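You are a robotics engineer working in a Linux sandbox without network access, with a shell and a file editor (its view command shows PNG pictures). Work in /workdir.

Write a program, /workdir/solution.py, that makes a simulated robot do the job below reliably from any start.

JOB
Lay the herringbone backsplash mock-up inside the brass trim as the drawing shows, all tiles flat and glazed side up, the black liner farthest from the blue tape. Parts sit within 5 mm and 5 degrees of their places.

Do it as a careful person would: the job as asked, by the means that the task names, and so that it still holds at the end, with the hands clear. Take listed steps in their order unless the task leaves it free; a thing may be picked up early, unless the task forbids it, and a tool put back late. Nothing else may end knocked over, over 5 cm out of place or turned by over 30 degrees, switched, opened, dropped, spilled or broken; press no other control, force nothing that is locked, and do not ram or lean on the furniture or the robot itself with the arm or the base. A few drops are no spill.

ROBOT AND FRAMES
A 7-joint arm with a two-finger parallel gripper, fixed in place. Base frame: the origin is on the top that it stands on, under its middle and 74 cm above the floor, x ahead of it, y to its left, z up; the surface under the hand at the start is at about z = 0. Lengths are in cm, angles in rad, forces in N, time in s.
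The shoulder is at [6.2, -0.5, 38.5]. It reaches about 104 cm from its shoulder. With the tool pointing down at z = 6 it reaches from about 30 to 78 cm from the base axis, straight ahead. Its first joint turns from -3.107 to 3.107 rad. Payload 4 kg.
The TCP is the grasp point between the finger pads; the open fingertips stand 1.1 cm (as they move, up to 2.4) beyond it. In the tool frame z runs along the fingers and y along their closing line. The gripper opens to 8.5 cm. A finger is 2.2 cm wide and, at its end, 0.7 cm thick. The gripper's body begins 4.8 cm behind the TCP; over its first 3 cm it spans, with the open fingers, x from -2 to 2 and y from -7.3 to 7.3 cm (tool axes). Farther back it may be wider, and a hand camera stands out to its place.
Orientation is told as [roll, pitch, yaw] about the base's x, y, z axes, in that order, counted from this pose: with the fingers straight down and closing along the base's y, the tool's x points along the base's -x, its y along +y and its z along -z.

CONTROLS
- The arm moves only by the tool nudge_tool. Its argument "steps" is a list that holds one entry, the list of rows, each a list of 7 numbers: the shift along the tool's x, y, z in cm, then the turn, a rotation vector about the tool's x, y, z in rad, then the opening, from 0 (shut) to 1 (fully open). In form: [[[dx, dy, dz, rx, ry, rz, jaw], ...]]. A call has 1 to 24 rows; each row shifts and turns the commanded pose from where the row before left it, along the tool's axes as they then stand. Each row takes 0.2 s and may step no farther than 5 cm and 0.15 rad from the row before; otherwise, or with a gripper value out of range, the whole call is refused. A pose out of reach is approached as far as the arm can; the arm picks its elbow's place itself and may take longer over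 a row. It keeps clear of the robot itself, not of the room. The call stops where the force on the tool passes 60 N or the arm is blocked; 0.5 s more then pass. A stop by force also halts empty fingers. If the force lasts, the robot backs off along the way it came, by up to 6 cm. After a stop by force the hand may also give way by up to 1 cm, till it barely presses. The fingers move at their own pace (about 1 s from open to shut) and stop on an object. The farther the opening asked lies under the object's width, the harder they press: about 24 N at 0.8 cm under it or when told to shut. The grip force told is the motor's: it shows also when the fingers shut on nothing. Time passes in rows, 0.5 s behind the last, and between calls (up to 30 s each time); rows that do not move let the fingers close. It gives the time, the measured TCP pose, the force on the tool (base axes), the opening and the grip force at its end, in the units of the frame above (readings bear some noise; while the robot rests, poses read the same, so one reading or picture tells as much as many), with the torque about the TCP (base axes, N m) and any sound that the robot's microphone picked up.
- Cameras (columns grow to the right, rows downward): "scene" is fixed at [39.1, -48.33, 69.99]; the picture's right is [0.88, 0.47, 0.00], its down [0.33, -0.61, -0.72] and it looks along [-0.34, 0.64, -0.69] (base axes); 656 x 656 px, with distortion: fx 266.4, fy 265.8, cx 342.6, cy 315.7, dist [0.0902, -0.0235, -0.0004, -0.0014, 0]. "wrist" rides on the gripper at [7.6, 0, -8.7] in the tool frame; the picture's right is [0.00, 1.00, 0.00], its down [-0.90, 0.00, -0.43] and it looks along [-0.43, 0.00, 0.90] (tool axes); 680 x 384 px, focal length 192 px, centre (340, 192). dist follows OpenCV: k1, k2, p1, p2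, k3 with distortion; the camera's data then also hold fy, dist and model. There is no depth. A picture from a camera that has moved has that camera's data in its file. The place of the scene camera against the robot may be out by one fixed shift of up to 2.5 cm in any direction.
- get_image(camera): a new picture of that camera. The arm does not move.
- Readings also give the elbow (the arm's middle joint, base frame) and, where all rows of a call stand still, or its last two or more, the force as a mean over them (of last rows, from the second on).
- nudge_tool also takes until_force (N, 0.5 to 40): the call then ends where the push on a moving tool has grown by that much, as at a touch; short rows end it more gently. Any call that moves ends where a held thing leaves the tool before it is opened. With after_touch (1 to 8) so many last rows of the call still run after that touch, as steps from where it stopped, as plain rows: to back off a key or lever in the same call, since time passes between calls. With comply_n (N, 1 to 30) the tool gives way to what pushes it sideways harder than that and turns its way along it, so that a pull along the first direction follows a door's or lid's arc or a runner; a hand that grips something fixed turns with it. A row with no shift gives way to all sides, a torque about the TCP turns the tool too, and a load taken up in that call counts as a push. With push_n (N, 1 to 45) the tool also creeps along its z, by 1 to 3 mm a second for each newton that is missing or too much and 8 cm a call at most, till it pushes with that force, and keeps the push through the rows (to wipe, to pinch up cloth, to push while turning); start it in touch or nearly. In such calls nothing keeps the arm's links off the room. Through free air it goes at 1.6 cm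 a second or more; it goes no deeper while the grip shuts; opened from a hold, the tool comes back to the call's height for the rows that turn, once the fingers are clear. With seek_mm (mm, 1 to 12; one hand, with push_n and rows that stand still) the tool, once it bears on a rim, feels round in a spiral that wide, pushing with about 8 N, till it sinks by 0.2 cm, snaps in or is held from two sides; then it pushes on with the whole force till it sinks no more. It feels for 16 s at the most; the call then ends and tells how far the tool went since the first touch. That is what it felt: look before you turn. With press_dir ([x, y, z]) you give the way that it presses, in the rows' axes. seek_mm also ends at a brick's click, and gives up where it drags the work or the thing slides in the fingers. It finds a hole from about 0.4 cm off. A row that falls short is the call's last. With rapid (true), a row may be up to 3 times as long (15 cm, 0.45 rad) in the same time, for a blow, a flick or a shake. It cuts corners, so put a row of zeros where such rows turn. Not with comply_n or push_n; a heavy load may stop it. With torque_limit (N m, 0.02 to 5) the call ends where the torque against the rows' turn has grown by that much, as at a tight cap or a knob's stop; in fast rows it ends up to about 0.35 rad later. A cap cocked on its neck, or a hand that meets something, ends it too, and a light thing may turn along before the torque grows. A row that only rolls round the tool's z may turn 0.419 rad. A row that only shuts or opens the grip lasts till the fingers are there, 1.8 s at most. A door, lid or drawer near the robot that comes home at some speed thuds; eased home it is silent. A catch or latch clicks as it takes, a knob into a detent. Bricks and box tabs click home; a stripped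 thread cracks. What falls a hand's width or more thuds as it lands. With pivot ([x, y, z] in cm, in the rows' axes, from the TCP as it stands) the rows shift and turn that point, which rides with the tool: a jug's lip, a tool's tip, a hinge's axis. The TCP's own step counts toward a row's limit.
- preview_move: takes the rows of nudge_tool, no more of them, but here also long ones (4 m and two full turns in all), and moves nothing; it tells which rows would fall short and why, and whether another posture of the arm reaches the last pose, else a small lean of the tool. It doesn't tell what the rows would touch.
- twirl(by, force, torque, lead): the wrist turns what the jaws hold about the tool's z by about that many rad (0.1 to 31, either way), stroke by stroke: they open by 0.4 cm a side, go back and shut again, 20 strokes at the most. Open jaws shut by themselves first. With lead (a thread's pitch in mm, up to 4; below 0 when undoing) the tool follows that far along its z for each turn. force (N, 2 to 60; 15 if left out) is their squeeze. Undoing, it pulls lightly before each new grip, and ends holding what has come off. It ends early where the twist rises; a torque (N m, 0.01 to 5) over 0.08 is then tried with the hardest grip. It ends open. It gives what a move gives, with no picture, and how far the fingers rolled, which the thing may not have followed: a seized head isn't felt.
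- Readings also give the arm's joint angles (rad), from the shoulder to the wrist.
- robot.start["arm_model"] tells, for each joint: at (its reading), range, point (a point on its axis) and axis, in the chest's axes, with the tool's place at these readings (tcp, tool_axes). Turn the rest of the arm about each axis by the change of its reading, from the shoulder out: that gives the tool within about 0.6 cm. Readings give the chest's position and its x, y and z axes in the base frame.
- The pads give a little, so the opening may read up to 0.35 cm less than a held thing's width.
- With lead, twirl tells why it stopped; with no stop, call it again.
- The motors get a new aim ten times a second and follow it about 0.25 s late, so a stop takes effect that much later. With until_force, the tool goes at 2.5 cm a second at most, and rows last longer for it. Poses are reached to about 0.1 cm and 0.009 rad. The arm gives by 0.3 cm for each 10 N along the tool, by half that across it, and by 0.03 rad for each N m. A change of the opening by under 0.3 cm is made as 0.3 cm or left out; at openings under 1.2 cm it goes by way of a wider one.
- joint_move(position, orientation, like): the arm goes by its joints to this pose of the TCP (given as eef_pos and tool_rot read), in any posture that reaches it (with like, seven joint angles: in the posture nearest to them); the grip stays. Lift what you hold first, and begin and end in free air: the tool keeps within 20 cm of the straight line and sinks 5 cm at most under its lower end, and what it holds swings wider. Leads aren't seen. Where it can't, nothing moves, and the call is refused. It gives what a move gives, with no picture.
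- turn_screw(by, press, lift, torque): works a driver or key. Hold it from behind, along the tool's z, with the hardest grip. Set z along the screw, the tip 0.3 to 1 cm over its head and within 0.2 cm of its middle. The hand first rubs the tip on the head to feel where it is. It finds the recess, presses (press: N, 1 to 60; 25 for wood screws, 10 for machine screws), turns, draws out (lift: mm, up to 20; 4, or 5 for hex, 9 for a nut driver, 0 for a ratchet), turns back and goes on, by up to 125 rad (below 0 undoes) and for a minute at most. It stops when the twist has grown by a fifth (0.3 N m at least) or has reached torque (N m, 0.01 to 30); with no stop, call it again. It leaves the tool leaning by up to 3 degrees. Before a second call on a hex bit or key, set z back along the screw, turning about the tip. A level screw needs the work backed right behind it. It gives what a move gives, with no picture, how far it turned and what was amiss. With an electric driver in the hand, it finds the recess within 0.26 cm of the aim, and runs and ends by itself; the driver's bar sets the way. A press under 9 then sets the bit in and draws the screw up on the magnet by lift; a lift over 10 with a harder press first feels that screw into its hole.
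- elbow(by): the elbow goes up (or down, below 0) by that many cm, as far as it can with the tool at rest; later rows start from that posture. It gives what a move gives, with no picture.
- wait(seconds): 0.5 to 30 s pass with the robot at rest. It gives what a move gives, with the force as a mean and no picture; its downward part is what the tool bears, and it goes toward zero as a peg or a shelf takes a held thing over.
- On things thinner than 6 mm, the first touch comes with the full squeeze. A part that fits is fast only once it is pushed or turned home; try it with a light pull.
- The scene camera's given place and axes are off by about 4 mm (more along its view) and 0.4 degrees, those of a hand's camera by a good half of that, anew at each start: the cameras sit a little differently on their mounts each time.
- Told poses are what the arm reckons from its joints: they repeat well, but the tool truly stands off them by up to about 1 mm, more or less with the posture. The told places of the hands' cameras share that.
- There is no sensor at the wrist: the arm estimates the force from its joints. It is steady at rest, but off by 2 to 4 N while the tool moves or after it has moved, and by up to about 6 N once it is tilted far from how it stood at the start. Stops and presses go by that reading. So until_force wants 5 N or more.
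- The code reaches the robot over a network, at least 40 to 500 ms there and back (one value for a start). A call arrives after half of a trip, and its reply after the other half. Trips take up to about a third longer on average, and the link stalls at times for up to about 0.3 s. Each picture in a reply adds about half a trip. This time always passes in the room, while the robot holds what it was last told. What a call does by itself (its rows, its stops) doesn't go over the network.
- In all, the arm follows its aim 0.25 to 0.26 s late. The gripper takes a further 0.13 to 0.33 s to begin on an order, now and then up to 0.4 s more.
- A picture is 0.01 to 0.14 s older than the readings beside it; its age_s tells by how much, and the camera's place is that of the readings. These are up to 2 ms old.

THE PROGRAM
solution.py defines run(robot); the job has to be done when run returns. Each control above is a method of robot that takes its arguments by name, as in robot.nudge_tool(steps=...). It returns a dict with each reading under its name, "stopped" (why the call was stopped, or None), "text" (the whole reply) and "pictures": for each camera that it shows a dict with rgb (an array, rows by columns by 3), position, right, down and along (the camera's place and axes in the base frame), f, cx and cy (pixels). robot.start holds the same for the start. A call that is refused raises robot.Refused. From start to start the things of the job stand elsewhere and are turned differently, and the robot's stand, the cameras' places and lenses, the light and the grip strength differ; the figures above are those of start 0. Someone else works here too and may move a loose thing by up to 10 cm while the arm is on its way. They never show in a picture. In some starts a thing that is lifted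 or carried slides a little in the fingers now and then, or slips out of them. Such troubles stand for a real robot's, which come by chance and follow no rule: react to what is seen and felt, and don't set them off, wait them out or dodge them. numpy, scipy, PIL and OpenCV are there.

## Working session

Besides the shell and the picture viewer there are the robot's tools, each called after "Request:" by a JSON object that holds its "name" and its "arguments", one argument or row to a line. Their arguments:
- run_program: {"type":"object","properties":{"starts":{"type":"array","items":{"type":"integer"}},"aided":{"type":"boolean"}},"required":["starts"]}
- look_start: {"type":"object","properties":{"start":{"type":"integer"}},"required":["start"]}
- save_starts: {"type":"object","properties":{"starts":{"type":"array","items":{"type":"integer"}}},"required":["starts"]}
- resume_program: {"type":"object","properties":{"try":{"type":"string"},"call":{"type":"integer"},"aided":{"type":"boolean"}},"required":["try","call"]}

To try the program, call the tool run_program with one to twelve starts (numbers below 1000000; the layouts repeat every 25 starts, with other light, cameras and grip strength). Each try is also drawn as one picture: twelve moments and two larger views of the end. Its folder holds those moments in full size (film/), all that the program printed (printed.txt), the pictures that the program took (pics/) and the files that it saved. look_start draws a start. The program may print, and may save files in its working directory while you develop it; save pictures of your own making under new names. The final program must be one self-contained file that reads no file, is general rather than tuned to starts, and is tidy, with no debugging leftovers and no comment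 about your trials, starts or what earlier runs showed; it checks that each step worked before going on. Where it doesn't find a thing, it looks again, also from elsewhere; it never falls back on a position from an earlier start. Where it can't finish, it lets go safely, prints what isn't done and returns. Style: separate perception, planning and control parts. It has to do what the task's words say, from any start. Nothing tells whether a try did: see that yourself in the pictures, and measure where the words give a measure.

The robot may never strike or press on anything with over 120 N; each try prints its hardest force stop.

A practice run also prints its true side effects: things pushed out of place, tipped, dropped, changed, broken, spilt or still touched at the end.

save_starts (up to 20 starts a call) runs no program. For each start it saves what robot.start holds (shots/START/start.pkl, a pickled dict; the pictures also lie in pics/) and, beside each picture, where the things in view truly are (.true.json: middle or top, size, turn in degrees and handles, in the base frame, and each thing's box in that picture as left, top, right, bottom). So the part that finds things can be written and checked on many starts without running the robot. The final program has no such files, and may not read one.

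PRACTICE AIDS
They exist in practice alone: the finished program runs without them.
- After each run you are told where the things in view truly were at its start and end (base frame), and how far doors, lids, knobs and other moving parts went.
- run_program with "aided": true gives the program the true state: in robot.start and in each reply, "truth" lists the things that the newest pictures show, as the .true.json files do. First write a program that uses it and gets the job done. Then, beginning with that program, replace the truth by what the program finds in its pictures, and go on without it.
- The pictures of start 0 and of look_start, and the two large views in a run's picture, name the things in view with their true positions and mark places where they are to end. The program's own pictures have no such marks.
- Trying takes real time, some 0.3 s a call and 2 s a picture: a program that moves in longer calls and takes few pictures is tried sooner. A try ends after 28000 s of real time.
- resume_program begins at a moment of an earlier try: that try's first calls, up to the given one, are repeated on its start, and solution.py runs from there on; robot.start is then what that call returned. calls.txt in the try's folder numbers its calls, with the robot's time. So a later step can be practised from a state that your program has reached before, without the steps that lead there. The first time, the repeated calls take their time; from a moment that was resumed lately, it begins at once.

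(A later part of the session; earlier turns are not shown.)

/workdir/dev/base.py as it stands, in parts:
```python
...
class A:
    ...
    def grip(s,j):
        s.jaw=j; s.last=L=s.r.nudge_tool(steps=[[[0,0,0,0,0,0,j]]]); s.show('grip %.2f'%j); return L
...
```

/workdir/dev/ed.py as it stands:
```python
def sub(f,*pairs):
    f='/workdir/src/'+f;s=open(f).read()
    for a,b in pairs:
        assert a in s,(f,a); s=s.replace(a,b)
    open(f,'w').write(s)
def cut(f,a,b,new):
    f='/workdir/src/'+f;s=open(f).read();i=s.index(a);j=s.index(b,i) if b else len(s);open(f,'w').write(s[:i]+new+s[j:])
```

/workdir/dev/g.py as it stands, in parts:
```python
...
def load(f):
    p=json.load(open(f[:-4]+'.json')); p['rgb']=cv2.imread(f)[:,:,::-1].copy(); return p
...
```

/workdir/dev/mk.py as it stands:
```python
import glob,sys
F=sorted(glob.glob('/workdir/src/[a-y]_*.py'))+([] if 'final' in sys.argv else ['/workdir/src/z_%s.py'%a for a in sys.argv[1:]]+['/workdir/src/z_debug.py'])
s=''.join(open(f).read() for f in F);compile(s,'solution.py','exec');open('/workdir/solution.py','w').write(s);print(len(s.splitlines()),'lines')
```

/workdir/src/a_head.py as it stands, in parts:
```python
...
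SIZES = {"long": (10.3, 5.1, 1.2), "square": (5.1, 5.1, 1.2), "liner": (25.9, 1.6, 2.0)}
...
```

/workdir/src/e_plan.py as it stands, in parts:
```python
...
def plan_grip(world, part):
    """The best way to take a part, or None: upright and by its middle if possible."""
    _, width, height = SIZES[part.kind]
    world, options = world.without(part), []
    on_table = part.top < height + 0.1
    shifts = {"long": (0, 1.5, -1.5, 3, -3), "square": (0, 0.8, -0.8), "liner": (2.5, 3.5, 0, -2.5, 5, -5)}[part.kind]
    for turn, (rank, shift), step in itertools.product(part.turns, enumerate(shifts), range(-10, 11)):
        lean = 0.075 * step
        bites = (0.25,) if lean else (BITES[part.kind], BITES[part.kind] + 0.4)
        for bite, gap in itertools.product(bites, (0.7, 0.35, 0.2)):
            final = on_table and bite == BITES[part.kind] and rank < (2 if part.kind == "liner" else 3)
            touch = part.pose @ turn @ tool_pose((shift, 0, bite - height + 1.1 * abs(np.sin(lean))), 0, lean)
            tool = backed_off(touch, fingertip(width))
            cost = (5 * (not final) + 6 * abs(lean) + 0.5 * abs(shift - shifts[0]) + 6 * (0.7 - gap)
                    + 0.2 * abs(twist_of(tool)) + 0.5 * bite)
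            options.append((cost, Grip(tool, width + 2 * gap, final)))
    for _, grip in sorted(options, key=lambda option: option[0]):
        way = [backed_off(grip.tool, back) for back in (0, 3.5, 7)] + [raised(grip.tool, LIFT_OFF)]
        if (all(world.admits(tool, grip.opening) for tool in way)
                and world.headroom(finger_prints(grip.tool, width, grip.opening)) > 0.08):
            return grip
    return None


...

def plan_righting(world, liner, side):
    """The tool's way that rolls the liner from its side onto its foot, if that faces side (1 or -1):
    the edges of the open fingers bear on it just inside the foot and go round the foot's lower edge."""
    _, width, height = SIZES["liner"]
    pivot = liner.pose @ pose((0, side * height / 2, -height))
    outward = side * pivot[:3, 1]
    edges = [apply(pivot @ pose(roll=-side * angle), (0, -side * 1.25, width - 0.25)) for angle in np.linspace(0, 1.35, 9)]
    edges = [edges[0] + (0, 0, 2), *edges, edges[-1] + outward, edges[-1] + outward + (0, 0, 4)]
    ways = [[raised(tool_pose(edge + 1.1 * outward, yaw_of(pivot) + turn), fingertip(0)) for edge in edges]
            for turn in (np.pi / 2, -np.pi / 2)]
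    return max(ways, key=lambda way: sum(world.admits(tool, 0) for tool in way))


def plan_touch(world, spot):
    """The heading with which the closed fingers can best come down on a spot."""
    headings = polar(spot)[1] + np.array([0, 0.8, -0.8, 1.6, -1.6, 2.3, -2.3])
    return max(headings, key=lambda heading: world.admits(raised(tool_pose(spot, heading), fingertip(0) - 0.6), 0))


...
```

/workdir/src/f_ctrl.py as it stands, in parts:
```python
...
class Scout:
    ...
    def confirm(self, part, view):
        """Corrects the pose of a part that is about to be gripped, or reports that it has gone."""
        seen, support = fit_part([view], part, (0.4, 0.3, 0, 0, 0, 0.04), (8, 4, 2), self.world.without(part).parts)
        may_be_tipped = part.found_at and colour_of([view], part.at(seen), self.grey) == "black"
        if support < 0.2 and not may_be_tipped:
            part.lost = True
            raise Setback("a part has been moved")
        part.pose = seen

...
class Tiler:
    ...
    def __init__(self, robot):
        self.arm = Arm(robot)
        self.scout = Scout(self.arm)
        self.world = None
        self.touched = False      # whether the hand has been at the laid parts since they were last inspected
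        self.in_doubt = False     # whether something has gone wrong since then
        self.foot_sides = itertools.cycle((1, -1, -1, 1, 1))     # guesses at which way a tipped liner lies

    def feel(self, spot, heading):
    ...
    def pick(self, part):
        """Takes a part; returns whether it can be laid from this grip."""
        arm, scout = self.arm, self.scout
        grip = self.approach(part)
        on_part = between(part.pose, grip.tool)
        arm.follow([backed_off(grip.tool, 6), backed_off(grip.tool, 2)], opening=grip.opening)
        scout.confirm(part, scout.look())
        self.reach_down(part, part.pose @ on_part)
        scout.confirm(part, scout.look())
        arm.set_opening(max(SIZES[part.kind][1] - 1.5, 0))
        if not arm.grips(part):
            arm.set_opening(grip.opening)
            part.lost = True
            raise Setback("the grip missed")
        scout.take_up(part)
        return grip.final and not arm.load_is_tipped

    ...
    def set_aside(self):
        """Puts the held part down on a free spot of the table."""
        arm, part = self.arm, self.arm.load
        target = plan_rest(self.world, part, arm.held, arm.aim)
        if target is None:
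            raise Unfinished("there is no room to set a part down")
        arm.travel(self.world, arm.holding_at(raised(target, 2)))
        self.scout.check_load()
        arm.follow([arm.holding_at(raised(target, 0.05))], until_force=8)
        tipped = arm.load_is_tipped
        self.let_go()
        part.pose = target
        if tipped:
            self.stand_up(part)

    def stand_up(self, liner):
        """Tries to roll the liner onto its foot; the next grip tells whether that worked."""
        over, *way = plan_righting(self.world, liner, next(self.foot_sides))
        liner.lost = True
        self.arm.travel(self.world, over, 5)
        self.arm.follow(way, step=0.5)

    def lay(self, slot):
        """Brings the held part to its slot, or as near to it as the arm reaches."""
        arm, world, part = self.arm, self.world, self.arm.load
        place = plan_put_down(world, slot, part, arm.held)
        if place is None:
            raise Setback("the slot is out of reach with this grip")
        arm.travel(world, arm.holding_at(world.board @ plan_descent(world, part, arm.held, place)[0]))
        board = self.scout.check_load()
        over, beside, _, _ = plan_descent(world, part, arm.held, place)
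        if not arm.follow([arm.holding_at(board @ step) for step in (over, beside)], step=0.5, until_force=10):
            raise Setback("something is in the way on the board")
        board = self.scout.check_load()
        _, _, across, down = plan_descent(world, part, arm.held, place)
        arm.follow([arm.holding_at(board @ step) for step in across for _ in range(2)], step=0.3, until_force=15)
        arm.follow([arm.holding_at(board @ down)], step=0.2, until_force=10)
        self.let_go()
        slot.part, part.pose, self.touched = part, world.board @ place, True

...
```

```bash
cd /workdir/dev && cat ed.py && python3 - <<'E'
from ed import *
cut('e_plan.py','def plan_righting','def plan_touch','')
sub('f_ctrl.py',("""        _, width, height = SIZES[part.kind]
        return width - 0.45 < self.opening < max(width, height) + 0.25

    @property
    def load_is_tipped(self):
        \"\"\"Whether the fingers hold the liner by foot and crest, since it lay on its side.\"\"\"
        return self.load.kind == "liner" and self.opening > np.mean(SIZES["liner"][1:])
""","""        return -0.45 < self.opening - SIZES[part.kind][1] < 0.25
"""),
("        self.foot_sides = itertools.cycle((1, -1, -1, 1, 1))     # guesses at which way a tipped liner lies\n",""),
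("return grip.final and not arm.load_is_tipped","return grip.final"),
("        tipped = arm.load_is_tipped\n",""),
("        if tipped:\n            self.stand_up(part)\n",""),
("may_be_tipped = part","may_be_rolled = part"),("not may_be_tipped","not may_be_rolled"))
cut('f_ctrl.py','    def stand_up','    def lay(','')
E
cd .. && grep -n 'tipped\|stand_up\|righting' src/[a-y]*.py; grep -n -A12 'def set_aside' src/f_ctrl.py; sed -n 176,212p src/f_ctrl.py; python3 dev/mk.py fault
```

```text
def sub(f,*pairs):
    f='/workdir/src/'+f;s=open(f).read()
    for a,b in pairs:
        assert a in s,(f,a); s=s.replace(a,b)
    open(f,'w').write(s)
def cut(f,a,b,new):
    f='/workdir/src/'+f;s=open(f).read();i=s.index(a);j=s.index(b,i) if b else len(s);open(f,'w').write(s[:i]+new+s[j:])
397:    def set_aside(self):
398-        """Puts the held part down on a free spot of the table."""
399-        arm, part = self.arm, self.arm.load
400-        target = plan_rest(self.world, part, arm.held, arm.aim)
401-        if target is None:
402-            raise Unfinished("there is no room to set a part down")
403-        arm.travel(self.world, arm.holding_at(raised(target, 2)))
404-        self.scout.check_load()
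405-        arm.follow([arm.holding_at(raised(target, 0.05))], until_force=8)
406-        self.let_go()
407-        part.pose = target
408-
409-    def lay(self, slot):
        return self.world.off_board(part.pose[:3, 3]) > 0 and self.world.clearance(part.pose[None, :3, 3]) > 0

    def take_stock(self, views):
        """Lists the parts that are still to be laid, looking again from elsewhere if some are missing."""
        world = self.world
        for again in (False, True):
            views = views + (self.look_from_above(OTHER_STATIONS) if again else [])
            open_slots = [slot for slot in world.slots if not slot.part]
            world.parts = [slot.part for slot in world.slots if slot.part]
            for part in find_parts(views, (20, 0), 80, self.grey, self.on_table):
                slot = next((slot for slot in open_slots if slot.takes(part)), None)
                if slot:
                    open_slots.remove(slot)
                    world.parts.append(part)
            if not open_slots:
                return

    def refresh(self, view, centre, half):
        """Updates the loose parts round centre; returns those that were seen."""
        found, seen = find_parts([view], centre, half, self.grey, self.on_table), []
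        for reach in (2.5, 16):
            for new in list(found):
                known = [(np.linalg.norm(part.pose[:2, 3] - new.pose[:2, 3]), part) for part in self.world.loose
                         if part.kind == new.kind and part not in seen and (reach < 5 or part.colour == new.colour)]
                distance, part = min(known, key=lambda option: option[0], default=(np.inf, None))
                if distance < reach:
                    part.pose = new.pose
                    seen.append(part)
                    found.remove(new)
        return seen

    def on_board(self, view):
        """The view with its camera moved so that the trim appears where the world has it."""
        board = self.world.board
        view.camera = board @ between(register(view, board, self.world.parts), view.camera)
        return view

1760 lines
```

```bash
cd /workdir && python3 dev/mk.py && cat dev/brief.sh dev/short.sh
```

```text
1725 lines
#!/bin/bash
# very brief story: only troubles, shoves, and the last inspection
for d in /workdir/runs/$1*; do echo "== $(basename $d) $(cat $d/printed.txt | head -5)"
grep -E '^>(shove|set_aside)|^!(fetch|settle|set_aside|find_again)|^!pick.*gripped|=located|STOP|SOUND|Error' $d/log.txt | tail -n +2 | sed -E 's/the force on the tool changed.*/force/; s/; the commanded.*//; s/ F \[.*STOP/ STOP/; s/^>shove ([a-z-]*)<[^>]*> (\[[^]]*\]).*/shove \1 \2/; s/Setback//; s/stopped in row/row/' | cut -c1-${2:-110} | uniq -c | sed 's/^ *1 //; s/^ *//' | paste -sd';' | fold -w 4000
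grep '=inspected' $d/log.txt | tail -1; done
#!/bin/bash
# short.sh run [from line] [count]
grep -n -v '^  #\|   fit\|=register\|^>check_load\|^>confirm\|^>refresh\|^=seen\|^>reach_down\|^>look_at\|^>let_go\|^>approach\|^>locate\|^>measure\|^>settle\|^!pick\|^!approach\|^!lay' runs/$1/log.txt | awk -F: -v a=${2:-0} '$1>=a' | cut -c1-150 | head -${3:-60}
```

Request:
{"name": "run_program", "arguments": {
  "starts": [415,400,403,410,414,417,424,407]
}}

```text
start 415: the program ran to its end; ended at 1720 s after 996 calls; force stops 0; side effects: none; picture: runs/033_start415/film.png
truly, at the start (base frame, cm): long tile middle [11.9, 23.9, 0.6], turned 16.0 degrees; long tile middle [8.8, 45.0, 0.6], turned -167.0 degrees; long tile middle [26.2, 26.1, 0.6], turned 1.0 degrees; long tile middle [29.1, 35.9, 0.6], turned 2.0 degrees; long tile middle [30.9, -18.5, 0.6], turned 2.0 degrees; long tile middle [14.3, -31.9, 0.6], turned -46.0 degrees; long tile middle [50.1, -22.0, 0.6], turned 34.0 degrees; long tile middle [45.2, -37.3, 0.6], turned 66.0 degrees; square tile middle [21.9, 48.9, 0.6], turned 11.0 degrees; square tile middle [33.1, 47.8, 0.6], turned -126.0 degrees; square tile middle [18.1, -48.5, 0.6], turned 162.0 degrees; square tile middle [33.5, -30.0, 0.6], turned 112.0 degrees; pencil liner middle [36.0, 17.9, 1.0], turned 8.0 degrees
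truly, at the end (base frame, cm): long tile middle [39.0, -7.7, 1.9], turned -90.0 degrees; long tile middle [33.7, -2.6, 1.9], turned 90.0 degrees; long tile middle [23.4, 7.8, 1.9], turned 90.0 degrees; long tile middle [28.5, 2.6, 1.9], turned 90.0 degrees; long tile middle [31.2, 10.4, 1.9], turned 0.0 degrees; long tile middle [26.0, -5.1, 1.9], turned 0.0 degrees; long tile middle [31.1, -10.3, 1.9], turned 0.0 degrees; long tile middle [36.3, 5.2, 1.9], turned 180.0 degrees; square tile middle [38.9, 10.4, 1.9], turned -90.0 degrees; square tile middle [23.4, -10.3, 1.9], turned 0.0 degrees; square tile middle [38.9, 0.1, 1.9], turned -90.0 degrees; square tile middle [23.3, 0.0, 1.9], turned -90.0 degrees; pencil liner middle [42.4, 0.1, 2.3], turned -90.0 degrees; tile drawing middle [63.1, 8.4, 13.3], turned -93.0 degrees

start 400: the program ran to its end; ended at 799 s after 545 calls; force stops 0; side effects: none; picture: runs/033_start400/film.png
truly, at the start (base frame, cm): long tile middle [13.5, 39.8, 0.6], turned 23.0 degrees; long tile middle [26.3, 53.5, 0.6], turned -2.0 degrees; long tile middle [35.5, 45.9, 0.6], turned 3.0 degrees; long tile middle [52.5, 47.5, 0.6], turned -92.0 degrees; long tile middle [17.4, -0.2, 0.6], turned 5.0 degrees; long tile middle [25.7, -11.9, 0.6], turned -24.0 degrees; long tile middle [45.1, 0.2, 0.6], turned -155.0 degrees; long tile middle [44.9, -11.1, 0.6], turned -20.0 degrees; square tile middle [36.0, 65.9, 0.6], turned 114.0 degrees; square tile middle [16.6, 65.3, 0.6], turned 22.0 degrees; square tile middle [11.2, -21.7, 0.6], turned 67.0 degrees; square tile middle [23.6, -28.3, 0.6], turned 157.0 degrees; pencil liner middle [34.1, 39.0, 1.0], turned -7.0 degrees
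truly, at the end (base frame, cm): long tile middle [28.5, 22.5, 1.9], turned 90.0 degrees; long tile middle [33.7, 17.4, 1.9], turned 90.0 degrees; long tile middle [23.3, 27.7, 1.9], turned 90.0 degrees; long tile middle [38.9, 12.2, 1.9], turned -90.0 degrees; long tile middle [36.2, 25.2, 1.9], turned 0.0 degrees; long tile middle [31.1, 30.3, 1.9], turned 0.0 degrees; long tile middle [31.1, 9.6, 1.9], turned -179.0 degrees; long tile middle [26.0, 14.7, 1.9], turned 0.0 degrees; square tile middle [38.8, 30.3, 1.9], turned 90.0 degrees; square tile middle [23.3, 9.6, 1.9], turned 0.0 degrees; square tile middle [38.8, 20.0, 1.9], turned 180.0 degrees; square tile middle [23.4, 19.9, 1.9], turned -90.0 degrees; pencil liner middle [42.3, 19.9, 2.3], turned 90.0 degrees; tile drawing middle [66.6, 14.1, 13.3], turned -93.0 degrees

start 403: the program ran to its end; ended at 787 s after 473 calls; force stops 0; side effects: none; picture: runs/033_start403/film.png
truly, at the start (base frame, cm): long tile middle [7.6, 60.6, 0.6], turned 56.0 degrees; long tile middle [34.9, 72.6, 0.6], turned -9.0 degrees; long tile middle [23.1, 50.5, 0.6], turned 91.0 degrees; long tile middle [46.4, 59.7, 0.6], turned 56.0 degrees; long tile middle [20.8, -1.8, 0.6], turned -21.0 degrees; long tile middle [13.4, -21.5, 0.6], turned -27.0 degrees; long tile middle [56.5, 0.7, 0.6], turned -115.0 degrees; long tile middle [43.4, -9.3, 0.6], turned 131.0 degrees; square tile middle [9.2, 45.5, 0.6], turned -68.0 degrees; square tile middle [19.4, 61.7, 0.6], turned 46.0 degrees; square tile middle [19.1, -31.6, 0.6], turned -17.0 degrees; square tile middle [46.9, -22.0, 0.6], turned -68.0 degrees; pencil liner middle [31.5, 41.1, 1.0], turned 0.0 degrees; tile drawing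 middle [57.5, 30.6, 13.3], turned -91.0 degrees
truly, at the end (base frame, cm): long tile middle [33.8, 17.6, 1.9], turned 90.0 degrees; long tile middle [18.6, 31.2, 2.3], turned -1.0 degrees; long tile middle [23.4, 27.7, 1.9], turned 90.0 degrees; long tile middle [28.6, 22.7, 1.9], turned 90.0 degrees; long tile middle [20.8, -1.8, 0.6], turned -21.0 degrees; long tile middle [13.4, -21.5, 0.6], turned -27.0 degrees; long tile middle [31.2, 9.7, 1.9], turned 0.0 degrees; long tile middle [26.0, 14.8, 1.9], turned -180.0 degrees; square tile middle [23.4, 9.6, 1.9], turned -90.0 degrees; square tile middle [19.4, 61.7, 0.6], turned 46.0 degrees; square tile middle [19.1, -31.6, 0.6], turned -17.0 degrees; square tile middle [23.4, 19.9, 1.9], turned 90.0 degrees; pencil liner middle [31.5, 41.1, 1.0], turned 0.0 degrees
Not finished: a part has been moved.
Not in place: the green long part at +8, +7 cm from the board's middle.
Not in place: the white square part at -0, +7 cm from the board's middle.
Not in place: the white long part at -5, +4 cm from the board's middle.
Not in place: the white long part at -10, -1 cm from the board's middle.
Not in place: the green square part at -10, +7 cm from the board's middle.
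Not in place: the black liner part at +0, +10 cm from the board's middle.

start 410: the program ran to its end; ended at 710 s after 491 calls; force stops 0; side effects: none; picture: runs/033_start410/film.png
truly, at the start (base frame, cm): long tile middle [30.4, -2.7, 0.6], turned -49.0 degrees; long tile middle [37.7, 4.4, 0.6], turned -47.0 degrees; long tile middle [57.7, -11.6, 0.6], turned -159.0 degrees; long tile middle [45.9, -7.1, 0.6], turned 11.0 degrees; long tile middle [-0.6, -34.3, 0.6], turned -52.0 degrees; long tile middle [-5.6, -40.3, 0.6], turned 134.0 degrees; long tile middle [7.6, -47.5, 0.6], turned -23.0 degrees; long tile middle [4.4, -64.0, 0.6], turned 71.0 degrees; square tile middle [15.1, 14.2, 0.6], turned -65.0 degrees; square tile middle [57.8, 3.4, 0.6], turned 71.0 degrees; square tile middle [-6.7, -59.7, 0.6], turned -174.0 degrees; square tile middle [-9.7, -50.3, 0.6], turned -169.0 degrees; pencil liner middle [29.9, -11.5, 1.0], turned -41.0 degrees; filler spreader middle [76.7, -17.6, 0.8], turned -115.0 degrees
truly, at the end (base frame, cm): long tile middle [18.5, -14.5, 1.9], turned -135.0 degrees; long tile middle [18.5, -29.1, 1.9], turned -135.0 degrees; long tile middle [18.4, -36.5, 1.9], turned 45.0 degrees; long tile middle [18.5, -21.8, 1.9], turned -135.0 degrees; long tile middle [25.8, -18.1, 1.9], turned -45.0 degrees; long tile middle [25.8, -25.5, 1.9], turned 135.0 degrees; long tile middle [11.2, -25.4, 1.9], turned -45.0 degrees; long tile middle [11.1, -32.8, 1.9], turned 135.0 degrees; square tile middle [31.2, -23.7, 1.9], turned -136.0 degrees; square tile middle [5.7, -27.2, 1.9], turned -45.0 degrees; square tile middle [23.9, -31.0, 1.9], turned -135.0 degrees; square tile middle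 [13.0, -19.9, 1.9], turned -135.0 degrees; pencil liner middle [26.3, -33.4, 2.3], turned -135.0 degrees; tile drawing middle [45.7, -42.3, 13.3], turned -121.0 degrees

start 414: the program ran to its end; ended at 975 s after 637 calls; force stops 0; side effects: none; picture: runs/033_start414/film.png
truly, at the start (base frame, cm): long tile middle [22.2, 70.5, 0.6], turned -1.0 degrees; long tile middle [4.7, 44.4, 0.6], turned -11.0 degrees; long tile middle [33.5, 39.6, 0.6], turned 0.0 degrees; long tile middle [40.9, 52.9, 0.6], turned -25.0 degrees; long tile middle [17.6, -28.0, 0.6], turned 66.0 degrees; long tile middle [17.8, -16.5, 0.6], turned -5.0 degrees; long tile middle [32.9, -7.2, 0.6], turned -85.0 degrees; long tile middle [42.3, -22.0, 0.6], turned 39.0 degrees; square tile middle [27.9, 49.1, 0.6], turned 103.0 degrees; square tile middle [9.6, 30.4, 0.6], turned -134.0 degrees; square tile middle [4.6, -15.2, 0.6], turned 62.0 degrees; square tile middle [21.0, -7.5, 0.6], turned -146.0 degrees; pencil liner middle [30.0, 32.1, 1.0], turned -6.0 degrees; tile drawing middle [57.6, 25.0, 13.3], turned -86.0 degrees
truly, at the end (base frame, cm): long tile middle [34.0, 7.2, 1.9], turned 90.0 degrees; long tile middle [23.5, 17.6, 1.9], turned -90.0 degrees; long tile middle [18.4, 22.8, 1.9], turned 90.0 degrees; long tile middle [28.7, 12.5, 1.9], turned 90.0 degrees; long tile middle [20.9, 9.9, 1.9], turned 180.0 degrees; long tile middle [26.2, 25.4, 1.9], turned 0.0 degrees; long tile middle [26.2, 4.7, 1.9], turned 0.0 degrees; long tile middle [31.4, 20.2, 1.9], turned 0.0 degrees; square tile middle [34.0, 25.4, 1.9], turned 0.0 degrees; square tile middle [18.4, 4.8, 1.9], turned 180.0 degrees; square tile middle [33.8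, 14.9, 1.9], turned 180.0 degrees; square tile middle [18.4, 15.1, 1.9], turned 0.0 degrees; pencil liner middle [37.4, 15.0, 2.3], turned -90.0 degrees; tile drawing middle [57.6, 25.0, 13.3], turned -86.0 degrees

start 417: the program ran to its end; ended at 993 s after 669 calls; force stops 0; side effects: none; picture: runs/033_start417/film.png
truly, at the start (base frame, cm): long tile middle [62.3, 7.1, 0.6], turned -155.0 degrees; long tile middle [39.3, 5.1, 0.6], turned -76.0 degrees; long tile middle [40.0, -10.2, 0.6], turned -34.0 degrees; long tile middle [51.2, -5.2, 0.6], turned -123.0 degrees; long tile middle [-30.7, -44.7, 0.6], turned -102.0 degrees; long tile middle [-12.4, -32.9, 0.6], turned 10.0 degrees; long tile middle [3.4, -40.3, 0.6], turned -55.0 degrees; long tile middle [-5.6, -47.5, 0.6], turned -4.0 degrees; square tile middle [51.5, 20.1, 0.6], turned 87.0 degrees; square tile middle [33.6, 16.6, 0.6], turned -137.0 degrees; square tile middle [-23.5, -57.0, 0.6], turned -49.0 degrees; square tile middle [0.4, -63.5, 0.6], turned -47.0 degrees; pencil liner middle [28.4, -9.5, 1.0], turned -53.0 degrees; filler spreader middle [73.2, -14.0, 0.8], turned -115.0 degrees
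truly, at the end (base frame, cm): long tile middle [15.0, -32.9, 1.9], turned 45.0 degrees; long tile middle [15.0, -18.3, 1.9], turned 45.0 degrees; long tile middle [15.0, -11.0, 1.9], turned 45.0 degrees; long tile middle [15.0, -25.6, 1.9], turned 45.0 degrees; long tile middle [7.7, -29.2, 1.9], turned -45.0 degrees; long tile middle [7.7, -21.9, 1.9], turned 135.0 degrees; long tile middle [22.3, -14.6, 1.9], turned -45.0 degrees; long tile middle [22.4, -22.0, 1.9], turned 135.0 degrees; square tile middle [27.8, -20.1, 1.9], turned 45.0 degrees; square tile middle [2.2, -23.7, 1.9], turned 45.0 degrees; square tile middle [20.5, -27.4, 1.9], turned 45.0 degrees; square tile middle [9.5, -16.4, 1.9], turned 45.0 degrees; pencil liner middle [22.9, -29.9, 2.3], turned -135.0 degrees; tile drawing middle [34.4, -44.3, 13.3], turned -137.0 degrees

start 424: the program ran to its end; ended at 984 s after 648 calls; force stops 0; side effects: none; picture: runs/033_start424/film.png
truly, at the start (base frame, cm): long tile middle [49.5, 57.1, 0.6], turned -116.0 degrees; long tile middle [18.7, 39.7, 0.6], turned -152.0 degrees; long tile middle [38.6, 30.7, 0.6], turned -162.0 degrees; long tile middle [33.4, 41.0, 0.6], turned -20.0 degrees; long tile middle [15.6, -10.2, 0.6], turned 2.0 degrees; long tile middle [16.7, -28.2, 0.6], turned 135.0 degrees; long tile middle [44.4, -14.4, 0.6], turned 169.0 degrees; long tile middle [28.6, -16.3, 0.6], turned -166.0 degrees; square tile middle [7.5, 54.7, 0.6], turned 60.0 degrees; square tile middle [18.3, 50.6, 0.6], turned 38.0 degrees; square tile middle [31.0, -27.9, 0.6], turned -132.0 degrees; square tile middle [15.6, -42.4, 0.6], turned -56.0 degrees; pencil liner middle [16.8, 28.5, 1.0], turned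 -167.0 degrees
truly, at the end (base frame, cm): long tile middle [38.8, 2.3, 1.9], turned -90.0 degrees; long tile middle [33.7, 7.4, 1.9], turned -90.0 degrees; long tile middle [23.3, 17.6, 1.9], turned -90.0 degrees; long tile middle [28.5, 12.6, 1.9], turned 90.0 degrees; long tile middle [31.0, 20.4, 1.9], turned 0.0 degrees; long tile middle [36.2, 15.2, 1.9], turned 180.0 degrees; long tile middle [25.9, 4.7, 1.9], turned -180.0 degrees; long tile middle [31.1, -0.4, 1.9], turned -180.0 degrees; square tile middle [38.8, 20.4, 1.9], turned 0.0 degrees; square tile middle [23.3, -0.4, 1.9], turned 90.0 degrees; square tile middle [23.3, 9.9, 1.9], turned 0.0 degrees; square tile middle [38.8, 10.0, 1.9], turned 0.0 degrees; pencil liner middle [42.2, 9.9, 2.3], turned -90.0 degrees; tile drawing middle [66.2, 18.5, 13.3], turned -93.0 degrees

start 407: the program ran to its end; ended at 937 s after 523 calls; force stops 0; side effects: none; picture: runs/033_start407/film.png
truly, at the start (base frame, cm): long tile middle [16.5, 36.9, 0.6], turned -173.0 degrees; long tile middle [19.6, 45.8, 0.6], turned 11.0 degrees; long tile middle [33.1, 38.1, 0.6], turned -10.0 degrees; long tile middle [50.4, 46.6, 0.6], turned -67.0 degrees; long tile middle [19.7, -10.4, 0.6], turned -26.0 degrees; long tile middle [43.6, -40.8, 0.6], turned -160.0 degrees; long tile middle [41.8, -23.3, 0.6], turned 141.0 degrees; long tile middle [4.0, -22.2, 0.6], turned -133.0 degrees; square tile middle [20.0, 56.9, 0.6], turned 90.0 degrees; square tile middle [34.9, 56.7, 0.6], turned -97.0 degrees; square tile middle [18.7, -29.8, 0.6], turned -12.0 degrees; square tile middle [41.6, -10.6, 0.6], turned 81.0 degrees; pencil liner middle [29.1, 29.1, 1.0], turned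 3.0 degrees
truly, at the end (base frame, cm): long tile middle [28.5, 12.7, 1.9], turned -90.0 degrees; long tile middle [33.7, 7.5, 1.9], turned 90.0 degrees; long tile middle [23.3, 17.8, 1.9], turned 90.0 degrees; long tile middle [38.9, 2.3, 1.9], turned -90.0 degrees; long tile middle [36.3, 15.3, 1.9], turned 0.0 degrees; long tile middle [25.9, 5.0, 1.9], turned -180.0 degrees; long tile middle [31.1, -0.3, 1.9], turned 180.0 degrees; long tile middle [31.0, 20.4, 1.9], turned 0.0 degrees; square tile middle [38.8, 20.4, 1.9], turned 0.0 degrees; square tile middle [23.3, -0.2, 1.9], turned -90.0 degrees; square tile middle [38.9, 10.1, 1.9], turned 90.0 degrees; square tile middle [23.3, 10.1, 1.9], turned -180.0 degrees; pencil liner middle [42.3, 9.9, 2.3], turned 90.0 degrees; tile drawing middle [59.3, 17.2, 13.3], turned -96.0 degrees
```

```bash
cd /workdir && dev/brief.sh 033 90 | cut -c1-1500
```

```text
== 033_start400 
shove green-square [-5.44, -0.22, 0.0];!fetch ('a part has been moved');=located True white-square<29.41 -34.20 1.20|0.0 0.0 69.7>;>set_aside;shove white-square [-0.24, -0.07, 0.0];>set_aside;shove white-long [-0.05, -0.24, 0.0];2 >set_aside;#525 nudge t758 14 [42.38, 10.89, 5.69] STOP row 11: force;#531 nudge t767 14 [42.32, 28.86, 5.67] STOP row 11: force
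=inspected 0.12,-0.14 0.09,-0.07 0.09,-0.08 0.06,-0.11 -0.01,-0.14 -0.02,-0.10 -0.00,-0.04 0.03,0.02 -0.03,-0.02 -0.06,-0.07 -0.09,-0.11 -0.10,-0.03 0.07,-0.07
== 033_start403 Not finished: a part has been moved.
Not in place: the green long part at +8, +7 cm from the board's middle.
Not in place: the white square part at -0, +7 cm from the board's middle.
Not in place: the white long part at -5, +4 cm from the board's middle.
Not in place: the white long part at -10, -1 cm from the board's middle.
shove green-square [-5.59, -0.33, 0.0];shove green-long [-0.23, -0.07, 0.0];=located True green-long<35.08 72.58 1.20|0.0 0.0 170.6>;shove green-long [-1.15, -6.91, 0.0];#282 joint t466  [20.03, 29.88, 6.98] STOP the held thing left the tool;!fetch ('a part slipped out of the fingers');=located True green-long<19.10 31.20 3.07|0.4 -13.6 -1.9>;=located True green-long<18.53 31.21 2.79|-0.2 -19.1 -1.7>;=located True green-long<18.55 31.22 2.85|0.1 -19.1 -1.6>;=located True green-long<18.53 31.20 2.80|0.4 -19.2 -1.9>;=located True green-long<18.53 31.19 2.80|2.2 -19.9 -1.5>;=located True green-long<18.54 31.19 2.86|0.7 -19.6 -1.4>;=located True green-long<18.57 31.19 2.79|2.1 -19.1 -1.7>;=located True green-long<18.53 31.20 2.84|1.1 -19.7 -1.7>;=located True green-long<18.53 31.17 2.71|0.8 -18.9 -1.7>;=located True green-long<18.53 31.18 2.75|-1.1 18.7 178.3>;=located True green-long<18.54 31.14 2.81|0.7 -19.3 -0.9>;=located True green-long<18.56 31.17 2.81|2.7 -18.9 -1.2>
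== 033_start407 
shove green-square [-7.52, -0.27, 0.0];shove white-long [-4.51, -0.49, 0.0];shove white-long [0.07, -0.22, 0.0];shove white-square [-5.42, -0.54, 0.0];>set_aside;shove white-long [0.02, -0.3, 0.0];>set_aside;shove green-square [0.06, -0.23, 0.0];#503 nudge t891 14 [42.42, 0.97, 5.66] STOP row 10: force;#509 nudge t902 14 [42.36, 19.02, 5.65] STOP row 11: force
=inspected -0.07,-0.18 -0.00,-0.06 -0.10,-0.11 -0.13,-0.18 -0.18,-0.18 -0.14,-0.06 -0.08,-0.01 -0.01,0.05 -0.10,0.04 -0.14,0.00 -0.19,-0.10 -0.15,-0.00 0.09,0.02
== 033_start410 
shove green-long [-3.39, 4.24, -0.0];shove green-long [0.37, 0.2, 0.0];shove white-square [-2.66, 2.85, -0.0];>set_aside;#455 nudge t638 14 [32.77, -26.94, 6.19] STOP row 9: force;#461 nudge t647 14 [20.08, -39.75, 5.79] STOP row 13: force;!settle ('a part does not go home');>set_aside;#472 nudge t662 2 [24.21, -35.49, 8.3] STOP row 2: the held thing left the tool;!set_aside ('a part slipped out of the fingers');=located True black-liner<26.28 -33.39 3.26|0.0 0.0 44.8>
=inspected -0.16,-0.19 -0.09,-0.14 -0.16,-0.12 -0.10,-0.12 -0.06,-0.12 -0.04,-0.15 -0.07,-0.05 -0.06,-0.08 -0.01,-0.06 0.07,-0.11 0.05,-0.04 0.13,-0.06 -0.01,-0.07
== 033_start414 
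shove green-square [-12.08, -0.33, 0.0];shove white-long [-4.0, -0.12, 0.0];!fetch ('a part has been moved');=located True white-long<42.44 -30.77 1.20|0.0 0.0 39.2>;shove white-long [-7.62, -0.38, 0.0];>set_aside;shove white-square [-7.06, -0.57, 0.0];shove green-long [-2.13, -0.13, 0.0];>set_aside;shove green-long [-0.2, -0.06, 0.0];!fetch ('a part has been moved');=located True white-square<4.69 -15.05 1.20|0.0 0.0 151.5>;3 >set_aside;#617 nudge t935 14 [37.52, 5.91, 5.65] STOP row 14: force;#623 nudge t944 14 [37.54, 23.94, 5.66] STOP row 12: force
=inspected -0.04,-0.12 0.00,-0.00 -0.08,-0.16 -0.14,-0.13 -0.20,-0.08 -0.13,-0.07 -0.10,-0.06 0.12,0.11 0.02,-0.02 -0.11,0.05 -0.20,0.07 -0.15,0.16 0.02,0.10
== 033_start415 
#42 joint t88  [42.35, 6.93, 6.06] STOP the held thing left the tool;!fetch ('a part slipped out of the fingers');=located True green-square<41.16 5.23 2.83|-5.8 -7.2 45.8>;>set_aside;shove green-square [-5.53, -0.47, 0.0];shove green-square [0.06, -0.21, 0.0];shove white-long [-4.49, -0.37, 0.0];shove white-long [0.07, -0.23, 0.0];!settle ('the arm did not get through');shove white-square [-7.47, -0.6, 0.0];shove white-square [0.09, -0.31, 0.0];!fetch ('a part has been moved');=located True green-long<35.91 26.01 1.20|0.0 0.0 1.6>;=located True black-liner<36.06 17.92 2.00|0.0 0.0 8.6>;>set_aside;shove green-long [-6.47, -0.16, 0.0];#329 nudge t585 16 [32.16, 7.92, 3.93] STOP row 9: force;shove green-long [-4.84, -0.12, 0.0];#341 nudge t608 12 [32.18, 7.96, 3.48] STOP row 6: force;shove green-long [-4.79, -0.07, 0.0];#353 nudge t633 12 [32.19, 7.89, 3.5] STOP row 6: force;shove green-long [-4.76, -0.08, 0.0];#365 nudge t656 12 [32.15, 7.91, 3.56] STOP row 5: force;!settle ('a part does not go home');>set_aside;#386 nudge t695 1 [26.48, 22.35, 2.58] STOP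 row 1: force;shove green-long [-6.48, -0.11, 0.0];#431 nudge t777 16 [31.98, 8.03, 3.52] STOP row 10: force;shove green-long [-4.28, 0.16, -0.0];#443 nudge t801 13 [32.02, 7.75, 3.52] STOP row 6: force;shove green-long [-4.24, 0.2, -0.0];#455 nudge t825 13 [32.0, 7.66, 3.49] STOP row 6: force;shove green-long [-4.13, 0.16, -0.0];#467 nudge t848 12 [31.99, 7.69, 3.51] STOP row 6: force;!settle ('a part does not go home');>set_
=inspected -0.02,-0.10 0.04,-0.04 -0.02,-0.07 -0.05,-0.16 -0.12,-0.11 -0.06,-0.08 -0.02,-0.03 -0.04,0.09 -0.08,-0.02 -0.09,-0.02 -0.11,0.03 -0.10,0.08 -0.08,0.04
== 033_start417 
shove green-long [-7.25, 7.61, -0.0];shove white-square [-5.68, 6.35, -0.0];shove white-square [0.18, 0.1, 0.0];shove white-long [-2.1, 2.03, 0.0];#176 joint t295  [23.93, -20.04, 7.48] STOP the held thing left the tool;!fetch ('a part slipped out of the fingers');=located True green-long<24.82 -21.18 3.10|-4.7 -1.9 33.5>;=located True green-long<25.22 -21.81 3.05|10.1 -0.2 32.4>;>set_aside;#217 nudge t360 1 [35.37, -6.02, 2.58] STOP row 1: force;shove green-long [-2.84, 3.58, -0.0];#280 nudge t462 2 [-12.21, -33.04, 7.05] STOP row 2: the held thing left the tool;!fetch ('a part slipped out of the fingers');=located True white-long<-12.02 -34.84 1.20|0.0 0.0 0.9>;shove white-long [-2.34, 2.62, -0.0];shove green-square [-1.44, 1.37, 0.0];#393 joint t631  [39.39, -14.1, 6.87] STOP the held thing left the tool;!fetch ('a part slipped out of the fingers');=located True green-square<40.01 -13.54 1.20|0.0 0.0 59.0>;shove white-square [-0.16, 0.18, -0.0];>set_aside;#649 nudge t955 14 [29.42, -23.46, 5.67] STOP row 10: force;#655 nudge t964 14 [16.76, -36.21, 5.67] STOP row 10: force
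=inspected -0.20,-0.15 -0.12,-0.11 -0.19,-0.04 -0.11,-0.09 -0.09,-0.12 0.00,-0.16 -0.16,0.03 -0.15,0.04 -0.02,-0.08 0.02,-0.06 -0.12,-0.02 -0.03,0.02 -0.07,-0.02
== 033_start424 
#2 joint t2  [2.64, 45.85, 33.62] STOP the arm was blocked (arm near the robot's body);#3 joint t3  [2.82, 45.88, 33.6] STOP the arm was blocked (arm near the robot's body);#26 joint t63  [10.43, 37.01, 39.18] STOP the arm was blocked (arm near the robot's body;#50 nudge t110 14 [31.92, 9.97, 3.68] STOP row 10: force;shove green-square [-7.53, -0.52, 0.0];shove green-square [0.28, -0.08, 0.0];shove white-long [-4.46, -0.23, 0.0];shove white-square [-5.48, -0.36, 0.0];shove white-square [0.07, -0.22, 0.0];shove white-square [-0.26, -0.08, 0.0];>set_aside;shove green-square [-0.4, -0.12, 0.0];#526 joint t756  [9.84, 46.55, 37.82] STOP the arm was blocked (arm near the robot's bod;2 !fetch ('a part is missing');#628 nudge t946 14 [42.26, 0.83, 5.68] STOP row 10: force;#634 nudge t955 14 [42.33, 18.88, 5.69] STOP row 10: force
=inspected 0.11,-0.16 0.12,-0.06 0.09,-0.11 0.07,-0.15 0.02,-0.19 -0.05,-0.14 0.02,-0.07 -0.00,-0.02 -0.06,-0.06 -0.11,-0.10 -0.16,-0.12 -0.10,-0.08 0.08,-0.10
```

```bash
cd /workdir && grep -n '^>lay\|^!' runs/033_start403/log.txt | cut -c1-120 | head -30
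```

```text
75:>lay slot green-square<10.33 -8.58 1.20|0.0 0.0 0.0>
156:>lay slot white-long<10.33 -0.85 1.20|0.0 0.0 90.0>
217:>lay slot white-long<5.17 -6.00 1.20|0.0 0.0 90.0>
275:>lay slot white-square<0.03 -8.58 1.20|0.0 0.0 0.0>
334:>lay slot green-long<-7.70 -8.58 1.20|0.0 0.0 0.0>
394:>lay slot green-long<-2.55 -3.42 1.20|0.0 0.0 0.0>
455:>lay slot green-long<2.60 1.72 1.20|0.0 0.0 0.0>
563:>lay slot green-long<7.75 6.88 1.20|0.0 0.0 0.0>
569:!lay Setback('a part slipped out of the fingers')
570:!fetch Setback('a part slipped out of the fingers')
604:!confirm Setback('a part has been moved')
605:!pick Setback('a part has been moved')
642:!confirm Setback('a part has been moved')
643:!approach Setback('a part has been moved')
644:!pick Setback('a part has been moved')
681:!confirm Setback('a part has been moved')
682:!approach Setback('a part has been moved')
683:!pick Setback('a part has been moved')
730:!confirm Setback('a part has been moved')
731:!pick Setback('a part has been moved')
785:!confirm Setback('a part has been moved')
786:!approach Setback('a part has been moved')
787:!pick Setback('a part has been moved')
829:!confirm Setback('a part has been moved')
830:!pick Setback('a part has been moved')
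867:!confirm Setback('a part has been moved')
868:!approach Setback('a part has been moved')
869:!pick Setback('a part has been moved')
911:!confirm Setback('a part has been moved')
912:!pick Setback('a part has been moved')
```

```bash
cd /workdir && sed -n '585,650p' runs/033_start403/log.txt | grep -v '^   fit.* 0\.[0-9][0-9]$X' | cut -c1-130
```

```text
   fit <0.24 0.18 0.12|0.5 -0.9 -0.5> 0.17
   fit <-0.51 -0.07 0.27|1.6 2.3 -0.0> 0.11
   fit <-0.39 0.05 0.49|3.5 2.5 1.5> 0.12
   fit <-0.20 0.03 0.13|1.2 2.5 -0.9> 0.09
   fit <-0.12 0.01 0.20|0.4 -4.5 -0.0> 0.57
=located True green-long<19.10 31.20 3.07|0.4 -13.6 -1.9>
>pick green-long<19.10 31.20 3.07|0.4 -13.6 -1.9>
>approach green-long<19.10 31.20 3.07|0.4 -13.6 -1.9>
  #289 nudge t479 2 [10.14, 30.71, 16.46] F [1.0, 0.0, -1.0] o 6.53 j -0.0 0.0 0.4 -0.8  
  #290 joint t482  [17.2, 31.21, 10.95] F [-1.0, -0.0, -1.0] o 6.53 j 0.4 0.1 0.2 -1.5  
  #291 nudge t484 2 [17.18, 31.21, 10.95] F [-1.0, -0.0, -1.0] o 6.53 j 0.4 0.1 0.2 -1.5  
  #292 pic 79
>refresh
=seen 2
=approach green-long<18.69 31.47 1.20|0.0 0.0 2.2> grip<17.03 31.41 2.40|0.0 -4.3 2.2> o6.5 False
  #293 nudge t486 4 [16.84, 31.39, 4.4] F [-1.0, -1.0, -1.0] o 6.53 j 0.1 0.1 0.0 -1.3  
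  #294 pic 80
>confirm green-long<18.69 31.47 1.20|0.0 0.0 2.2> 
   fit <-0.21 0.06 0.00|0.0 0.0 1.0> 0.10
!confirm Setback('a part has been moved')
!pick Setback('a part has been moved')
>find_again green-long<18.69 31.47 1.20|0.0 0.0 2.2>
>locate green-long<18.69 31.47 1.20|0.0 0.0 2.2>
  #295 nudge t488 2 [16.82, 31.37, 9.54] F [-1.0, -1.0, -2.0] o 8.53 j 0.1 0.1 0.2 -1.3  
  #296 joint t490  [14.67, 31.32, 16.47] F [-1.0, 2.0, -3.0] o 8.53 j -0.0 0.0 0.4 -1.3  
  #297 pic 81
  #298 nudge t491 2 [14.67, 31.31, 16.45] F [-1.0, 2.0, -3.0] o 8.53 j -0.0 0.0 0.4 -1.3  
  #299 joint t493  [17.21, 43.41, 16.49] F [-1.0, -1.0, -2.0] o 8.53 j 0.0 0.0 0.7 -1.3  
  #300 pic 82
   fit <0.31 0.09 0.55|-1.2 2.8 -0.5> 0.48
   fit <-0.29 -0.15 0.10|1.4 -14.1 -1.4> 0.58
   fit <-0.24 0.06 0.11|2.2 -11.1 -0.8> 0.20
   fit <-0.17 -0.11 -0.15|2.4 -12.5 -2.7> 0.20
   fit <-0.17 -0.09 -0.40|1.1 -9.5 -3.0> 0.19
   fit <-0.24 -0.12 0.43|-0.4 -1.4 -1.5> 0.12
   fit <-0.34 0.32 -0.23|-0.1 0.3 0.1> 0.21
   fit <-0.04 0.14 1.11|-0.6 4.3 0.7> 0.18
   fit <-0.13 0.17 0.14|0.9 -5.7 -2.1> 0.10
   fit <0.24 -0.18 0.56|-0.6 2.1 -0.4> 0.40
   fit <-0.10 0.04 0.29|-1.6 -5.0 -0.2> 1.00
=located True green-long<18.53 31.21 2.79|-0.2 -19.1 -1.7>
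>pick green-long<18.53 31.21 2.79|-0.2 -19.1 -1.7>
>approach green-long<18.53 31.21 2.79|-0.2 -19.1 -1.7>
  #301 nudge t499 2 [17.21, 43.39, 16.51] F [-1.0, -1.0, -2.0] o 6.53 j 0.0 0.0 0.7 -1.3  
  #302 joint t501  [15.83, 31.3, 10.48] F [-1.0, 1.0, -2.0] o 6.53 j 0.5 0.1 0.2 -1.7  
  #303 nudge t503 2 [15.84, 31.31, 10.48] F [-1.0, 1.0, -2.0] o 6.53 j 0.5 0.1 0.2 -1.7  
  #304 pic 83
>refresh
=seen 2
  #305 nudge t505 2 [15.84, 31.31, 10.48] F [-1.0, 1.0, -2.0] o 6.53 j 0.5 0.1 0.2 -1.7  
  #306 joint t508  [15.83, 31.34, 9.45] F [-4.0, -2.0, -2.0] o 6.53 j 0.0 -0.0 0.2 -1.2  
  #307 nudge t509 2 [15.82, 31.35, 9.35] F [-3.0, -2.0, -2.0] o 6.53 j 0.0 -0.0 0.2 -1.2  
  #308 pic 84
>refresh
=seen 0
>confirm green-long<18.81 31.43 1.20|0.0 0.0 1.7> 
   fit <-0.28 0.02 0.00|0.0 0.0 0.3> 0.16
!confirm Setback('a part has been moved')
!approach Setback('a part has been moved')
!pick Setback('a part has been moved')
>find_again green-long<18.81 31.43 1.20|0.0 0.0 1.7>
>locate green-long<18.81 31.43 1.20|0.0 0.0 1.7>
  #309 nudge t511 2 [15.82, 31.35, 9.48] F [-3.0, -2.0, -2.0] o 8.53 j 0.0 -0.0 0.2 -1.2  
  #310 joint t513  [14.77, 31.3, 16.49] F [-0.0, -2.0, -2.0] o 8.53 j 0.0 -0.0 0.4 -1.2  
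  #311 pic 85
  #312 nudge t514 2 [14.78, 31.3, 16.46] F [-0.0, -2.0, -2.0] o 8.53 j 0.0 -0.0 0.4 -1.2  
```

```bash
cd /workdir && grep -n 'shove green-long\|^>lay\|^!settle\|^!fetch' runs/033_start415/log.txt | cut -c1-150 | sed -n '1,60p'
```

```text
76:>lay slot green-square<10.33 -8.58 1.20|0.0 0.0 0.0>
81:!fetch Setback('a part slipped out of the fingers')
162:>lay slot green-square<10.33 -8.58 1.20|0.0 0.0 0.0>
262:>lay slot white-long<10.33 -0.85 1.20|0.0 0.0 90.0>
320:>lay slot white-long<5.17 -6.00 1.20|0.0 0.0 90.0>
380:!settle Setback('the arm did not get through')
429:>lay slot white-square<0.03 -8.58 1.20|0.0 0.0 0.0>
520:!fetch Setback('a part has been moved')
648:>lay slot green-long<-7.70 -8.58 1.20|0.0 0.0 0.0>
682:>shove green-long<29.87 7.94 2.59|-3.5 -0.8 89.9> [-6.47, -0.16, 0.0] to <27.23 7.78 3.81|0.0 5.7 0.0> o6.0
702:>shove green-long<28.24 7.90 2.49|0.0 0.0 91.7> [-4.84, -0.12, 0.0] to <27.23 7.78 3.48|0.0 5.7 0.0> o6.0
722:>shove green-long<28.19 7.85 2.49|0.0 0.0 92.2> [-4.79, -0.07, 0.0] to <27.23 7.78 3.48|0.0 5.7 0.0> o6.0
742:>shove green-long<28.16 7.86 2.49|0.0 0.0 92.7> [-4.76, -0.08, 0.0] to <27.23 7.78 3.48|0.0 5.7 0.0> o6.0
762:!settle Setback('a part does not go home')
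849:>lay slot green-long<-7.70 -8.58 1.20|0.0 0.0 0.0>
883:>shove green-long<29.88 7.89 2.49|0.0 0.0 90.5> [-6.48, -0.11, 0.0] to <27.23 7.78 3.48|0.0 5.7 0.0> o6.0
903:>shove green-long<27.68 7.62 2.49|0.0 0.0 98.8> [-4.28, 0.16, -0.0] to <27.23 7.78 3.48|0.0 5.7 0.0> o6.0
923:>shove green-long<27.64 7.58 2.49|0.0 0.0 99.0> [-4.24, 0.2, -0.0] to <27.23 7.78 3.48|0.0 5.7 0.0> o6.0
943:>shove green-long<27.53 7.62 2.49|0.0 0.0 100.1> [-4.13, 0.16, -0.0] to <27.23 7.78 3.48|0.0 5.7 0.0> o6.0
963:!settle Setback('a part does not go home')
1050:>lay slot green-long<-7.70 -8.58 1.20|0.0 0.0 0.0>
1084:>shove green-long<29.86 7.91 2.59|-3.5 -1.1 89.8> [-6.46, -0.13, 0.0] to <27.23 7.78 3.82|0.0 5.7 0.0> o6.0
1104:>shove green-long<28.24 7.91 2.49|0.0 0.0 91.7> [-4.83, -0.13, 0.0] to <27.23 7.78 3.48|0.0 5.7 0.0> o6.0
1124:>shove green-long<28.22 7.91 2.49|0.0 0.0 92.0> [-4.82, -0.13, 0.0] to <27.23 7.78 3.48|0.0 5.7 0.0> o6.0
1144:>shove green-long<28.18 7.89 2.49|0.0 0.0 92.3> [-4.78, -0.11, 0.0] to <27.23 7.78 3.48|0.0 5.7 0.0> o6.0
1164:!settle Setback('a part does not go home')
1271:>lay slot green-long<-7.70 -8.58 1.20|0.0 0.0 0.0>
1305:>shove green-long<29.86 7.86 2.59|-3.9 -0.7 89.8> [-6.46, -0.08, 0.0] to <27.23 7.78 3.81|0.0 5.7 0.0> o6.0
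1349:>lay slot green-long<-2.55 -3.42 1.20|0.0 0.0 0.0>
1384:>shove green-long<30.98 2.88 2.49|0.0 0.0 89.9> [-2.43, -0.24, 0.0] to <32.20 2.63 3.37|0.0 0.0 0.0> o6.0
1428:>lay slot green-long<2.60 1.72 1.20|0.0 0.0 0.0>
1522:>lay slot green-long<7.75 6.88 1.20|0.0 0.0 0.0>
1525:!fetch Setback('a part slipped out of the fingers')
1605:>lay slot green-long<7.75 6.88 1.20|0.0 0.0 0.0>
1664:>lay slot white-square<0.03 6.88 1.20|0.0 0.0 0.0>
1743:>lay slot white-long<-5.12 4.30 1.20|0.0 0.0 90.0>
1848:>lay slot white-long<-10.27 -0.85 1.20|0.0 0.0 90.0>
1907:>lay slot green-square<-10.27 6.88 1.20|0.0 0.0 0.0>
1966:>lay slot black-liner<0.00 10.32 2.00|0.0 0.0 0.0>
```

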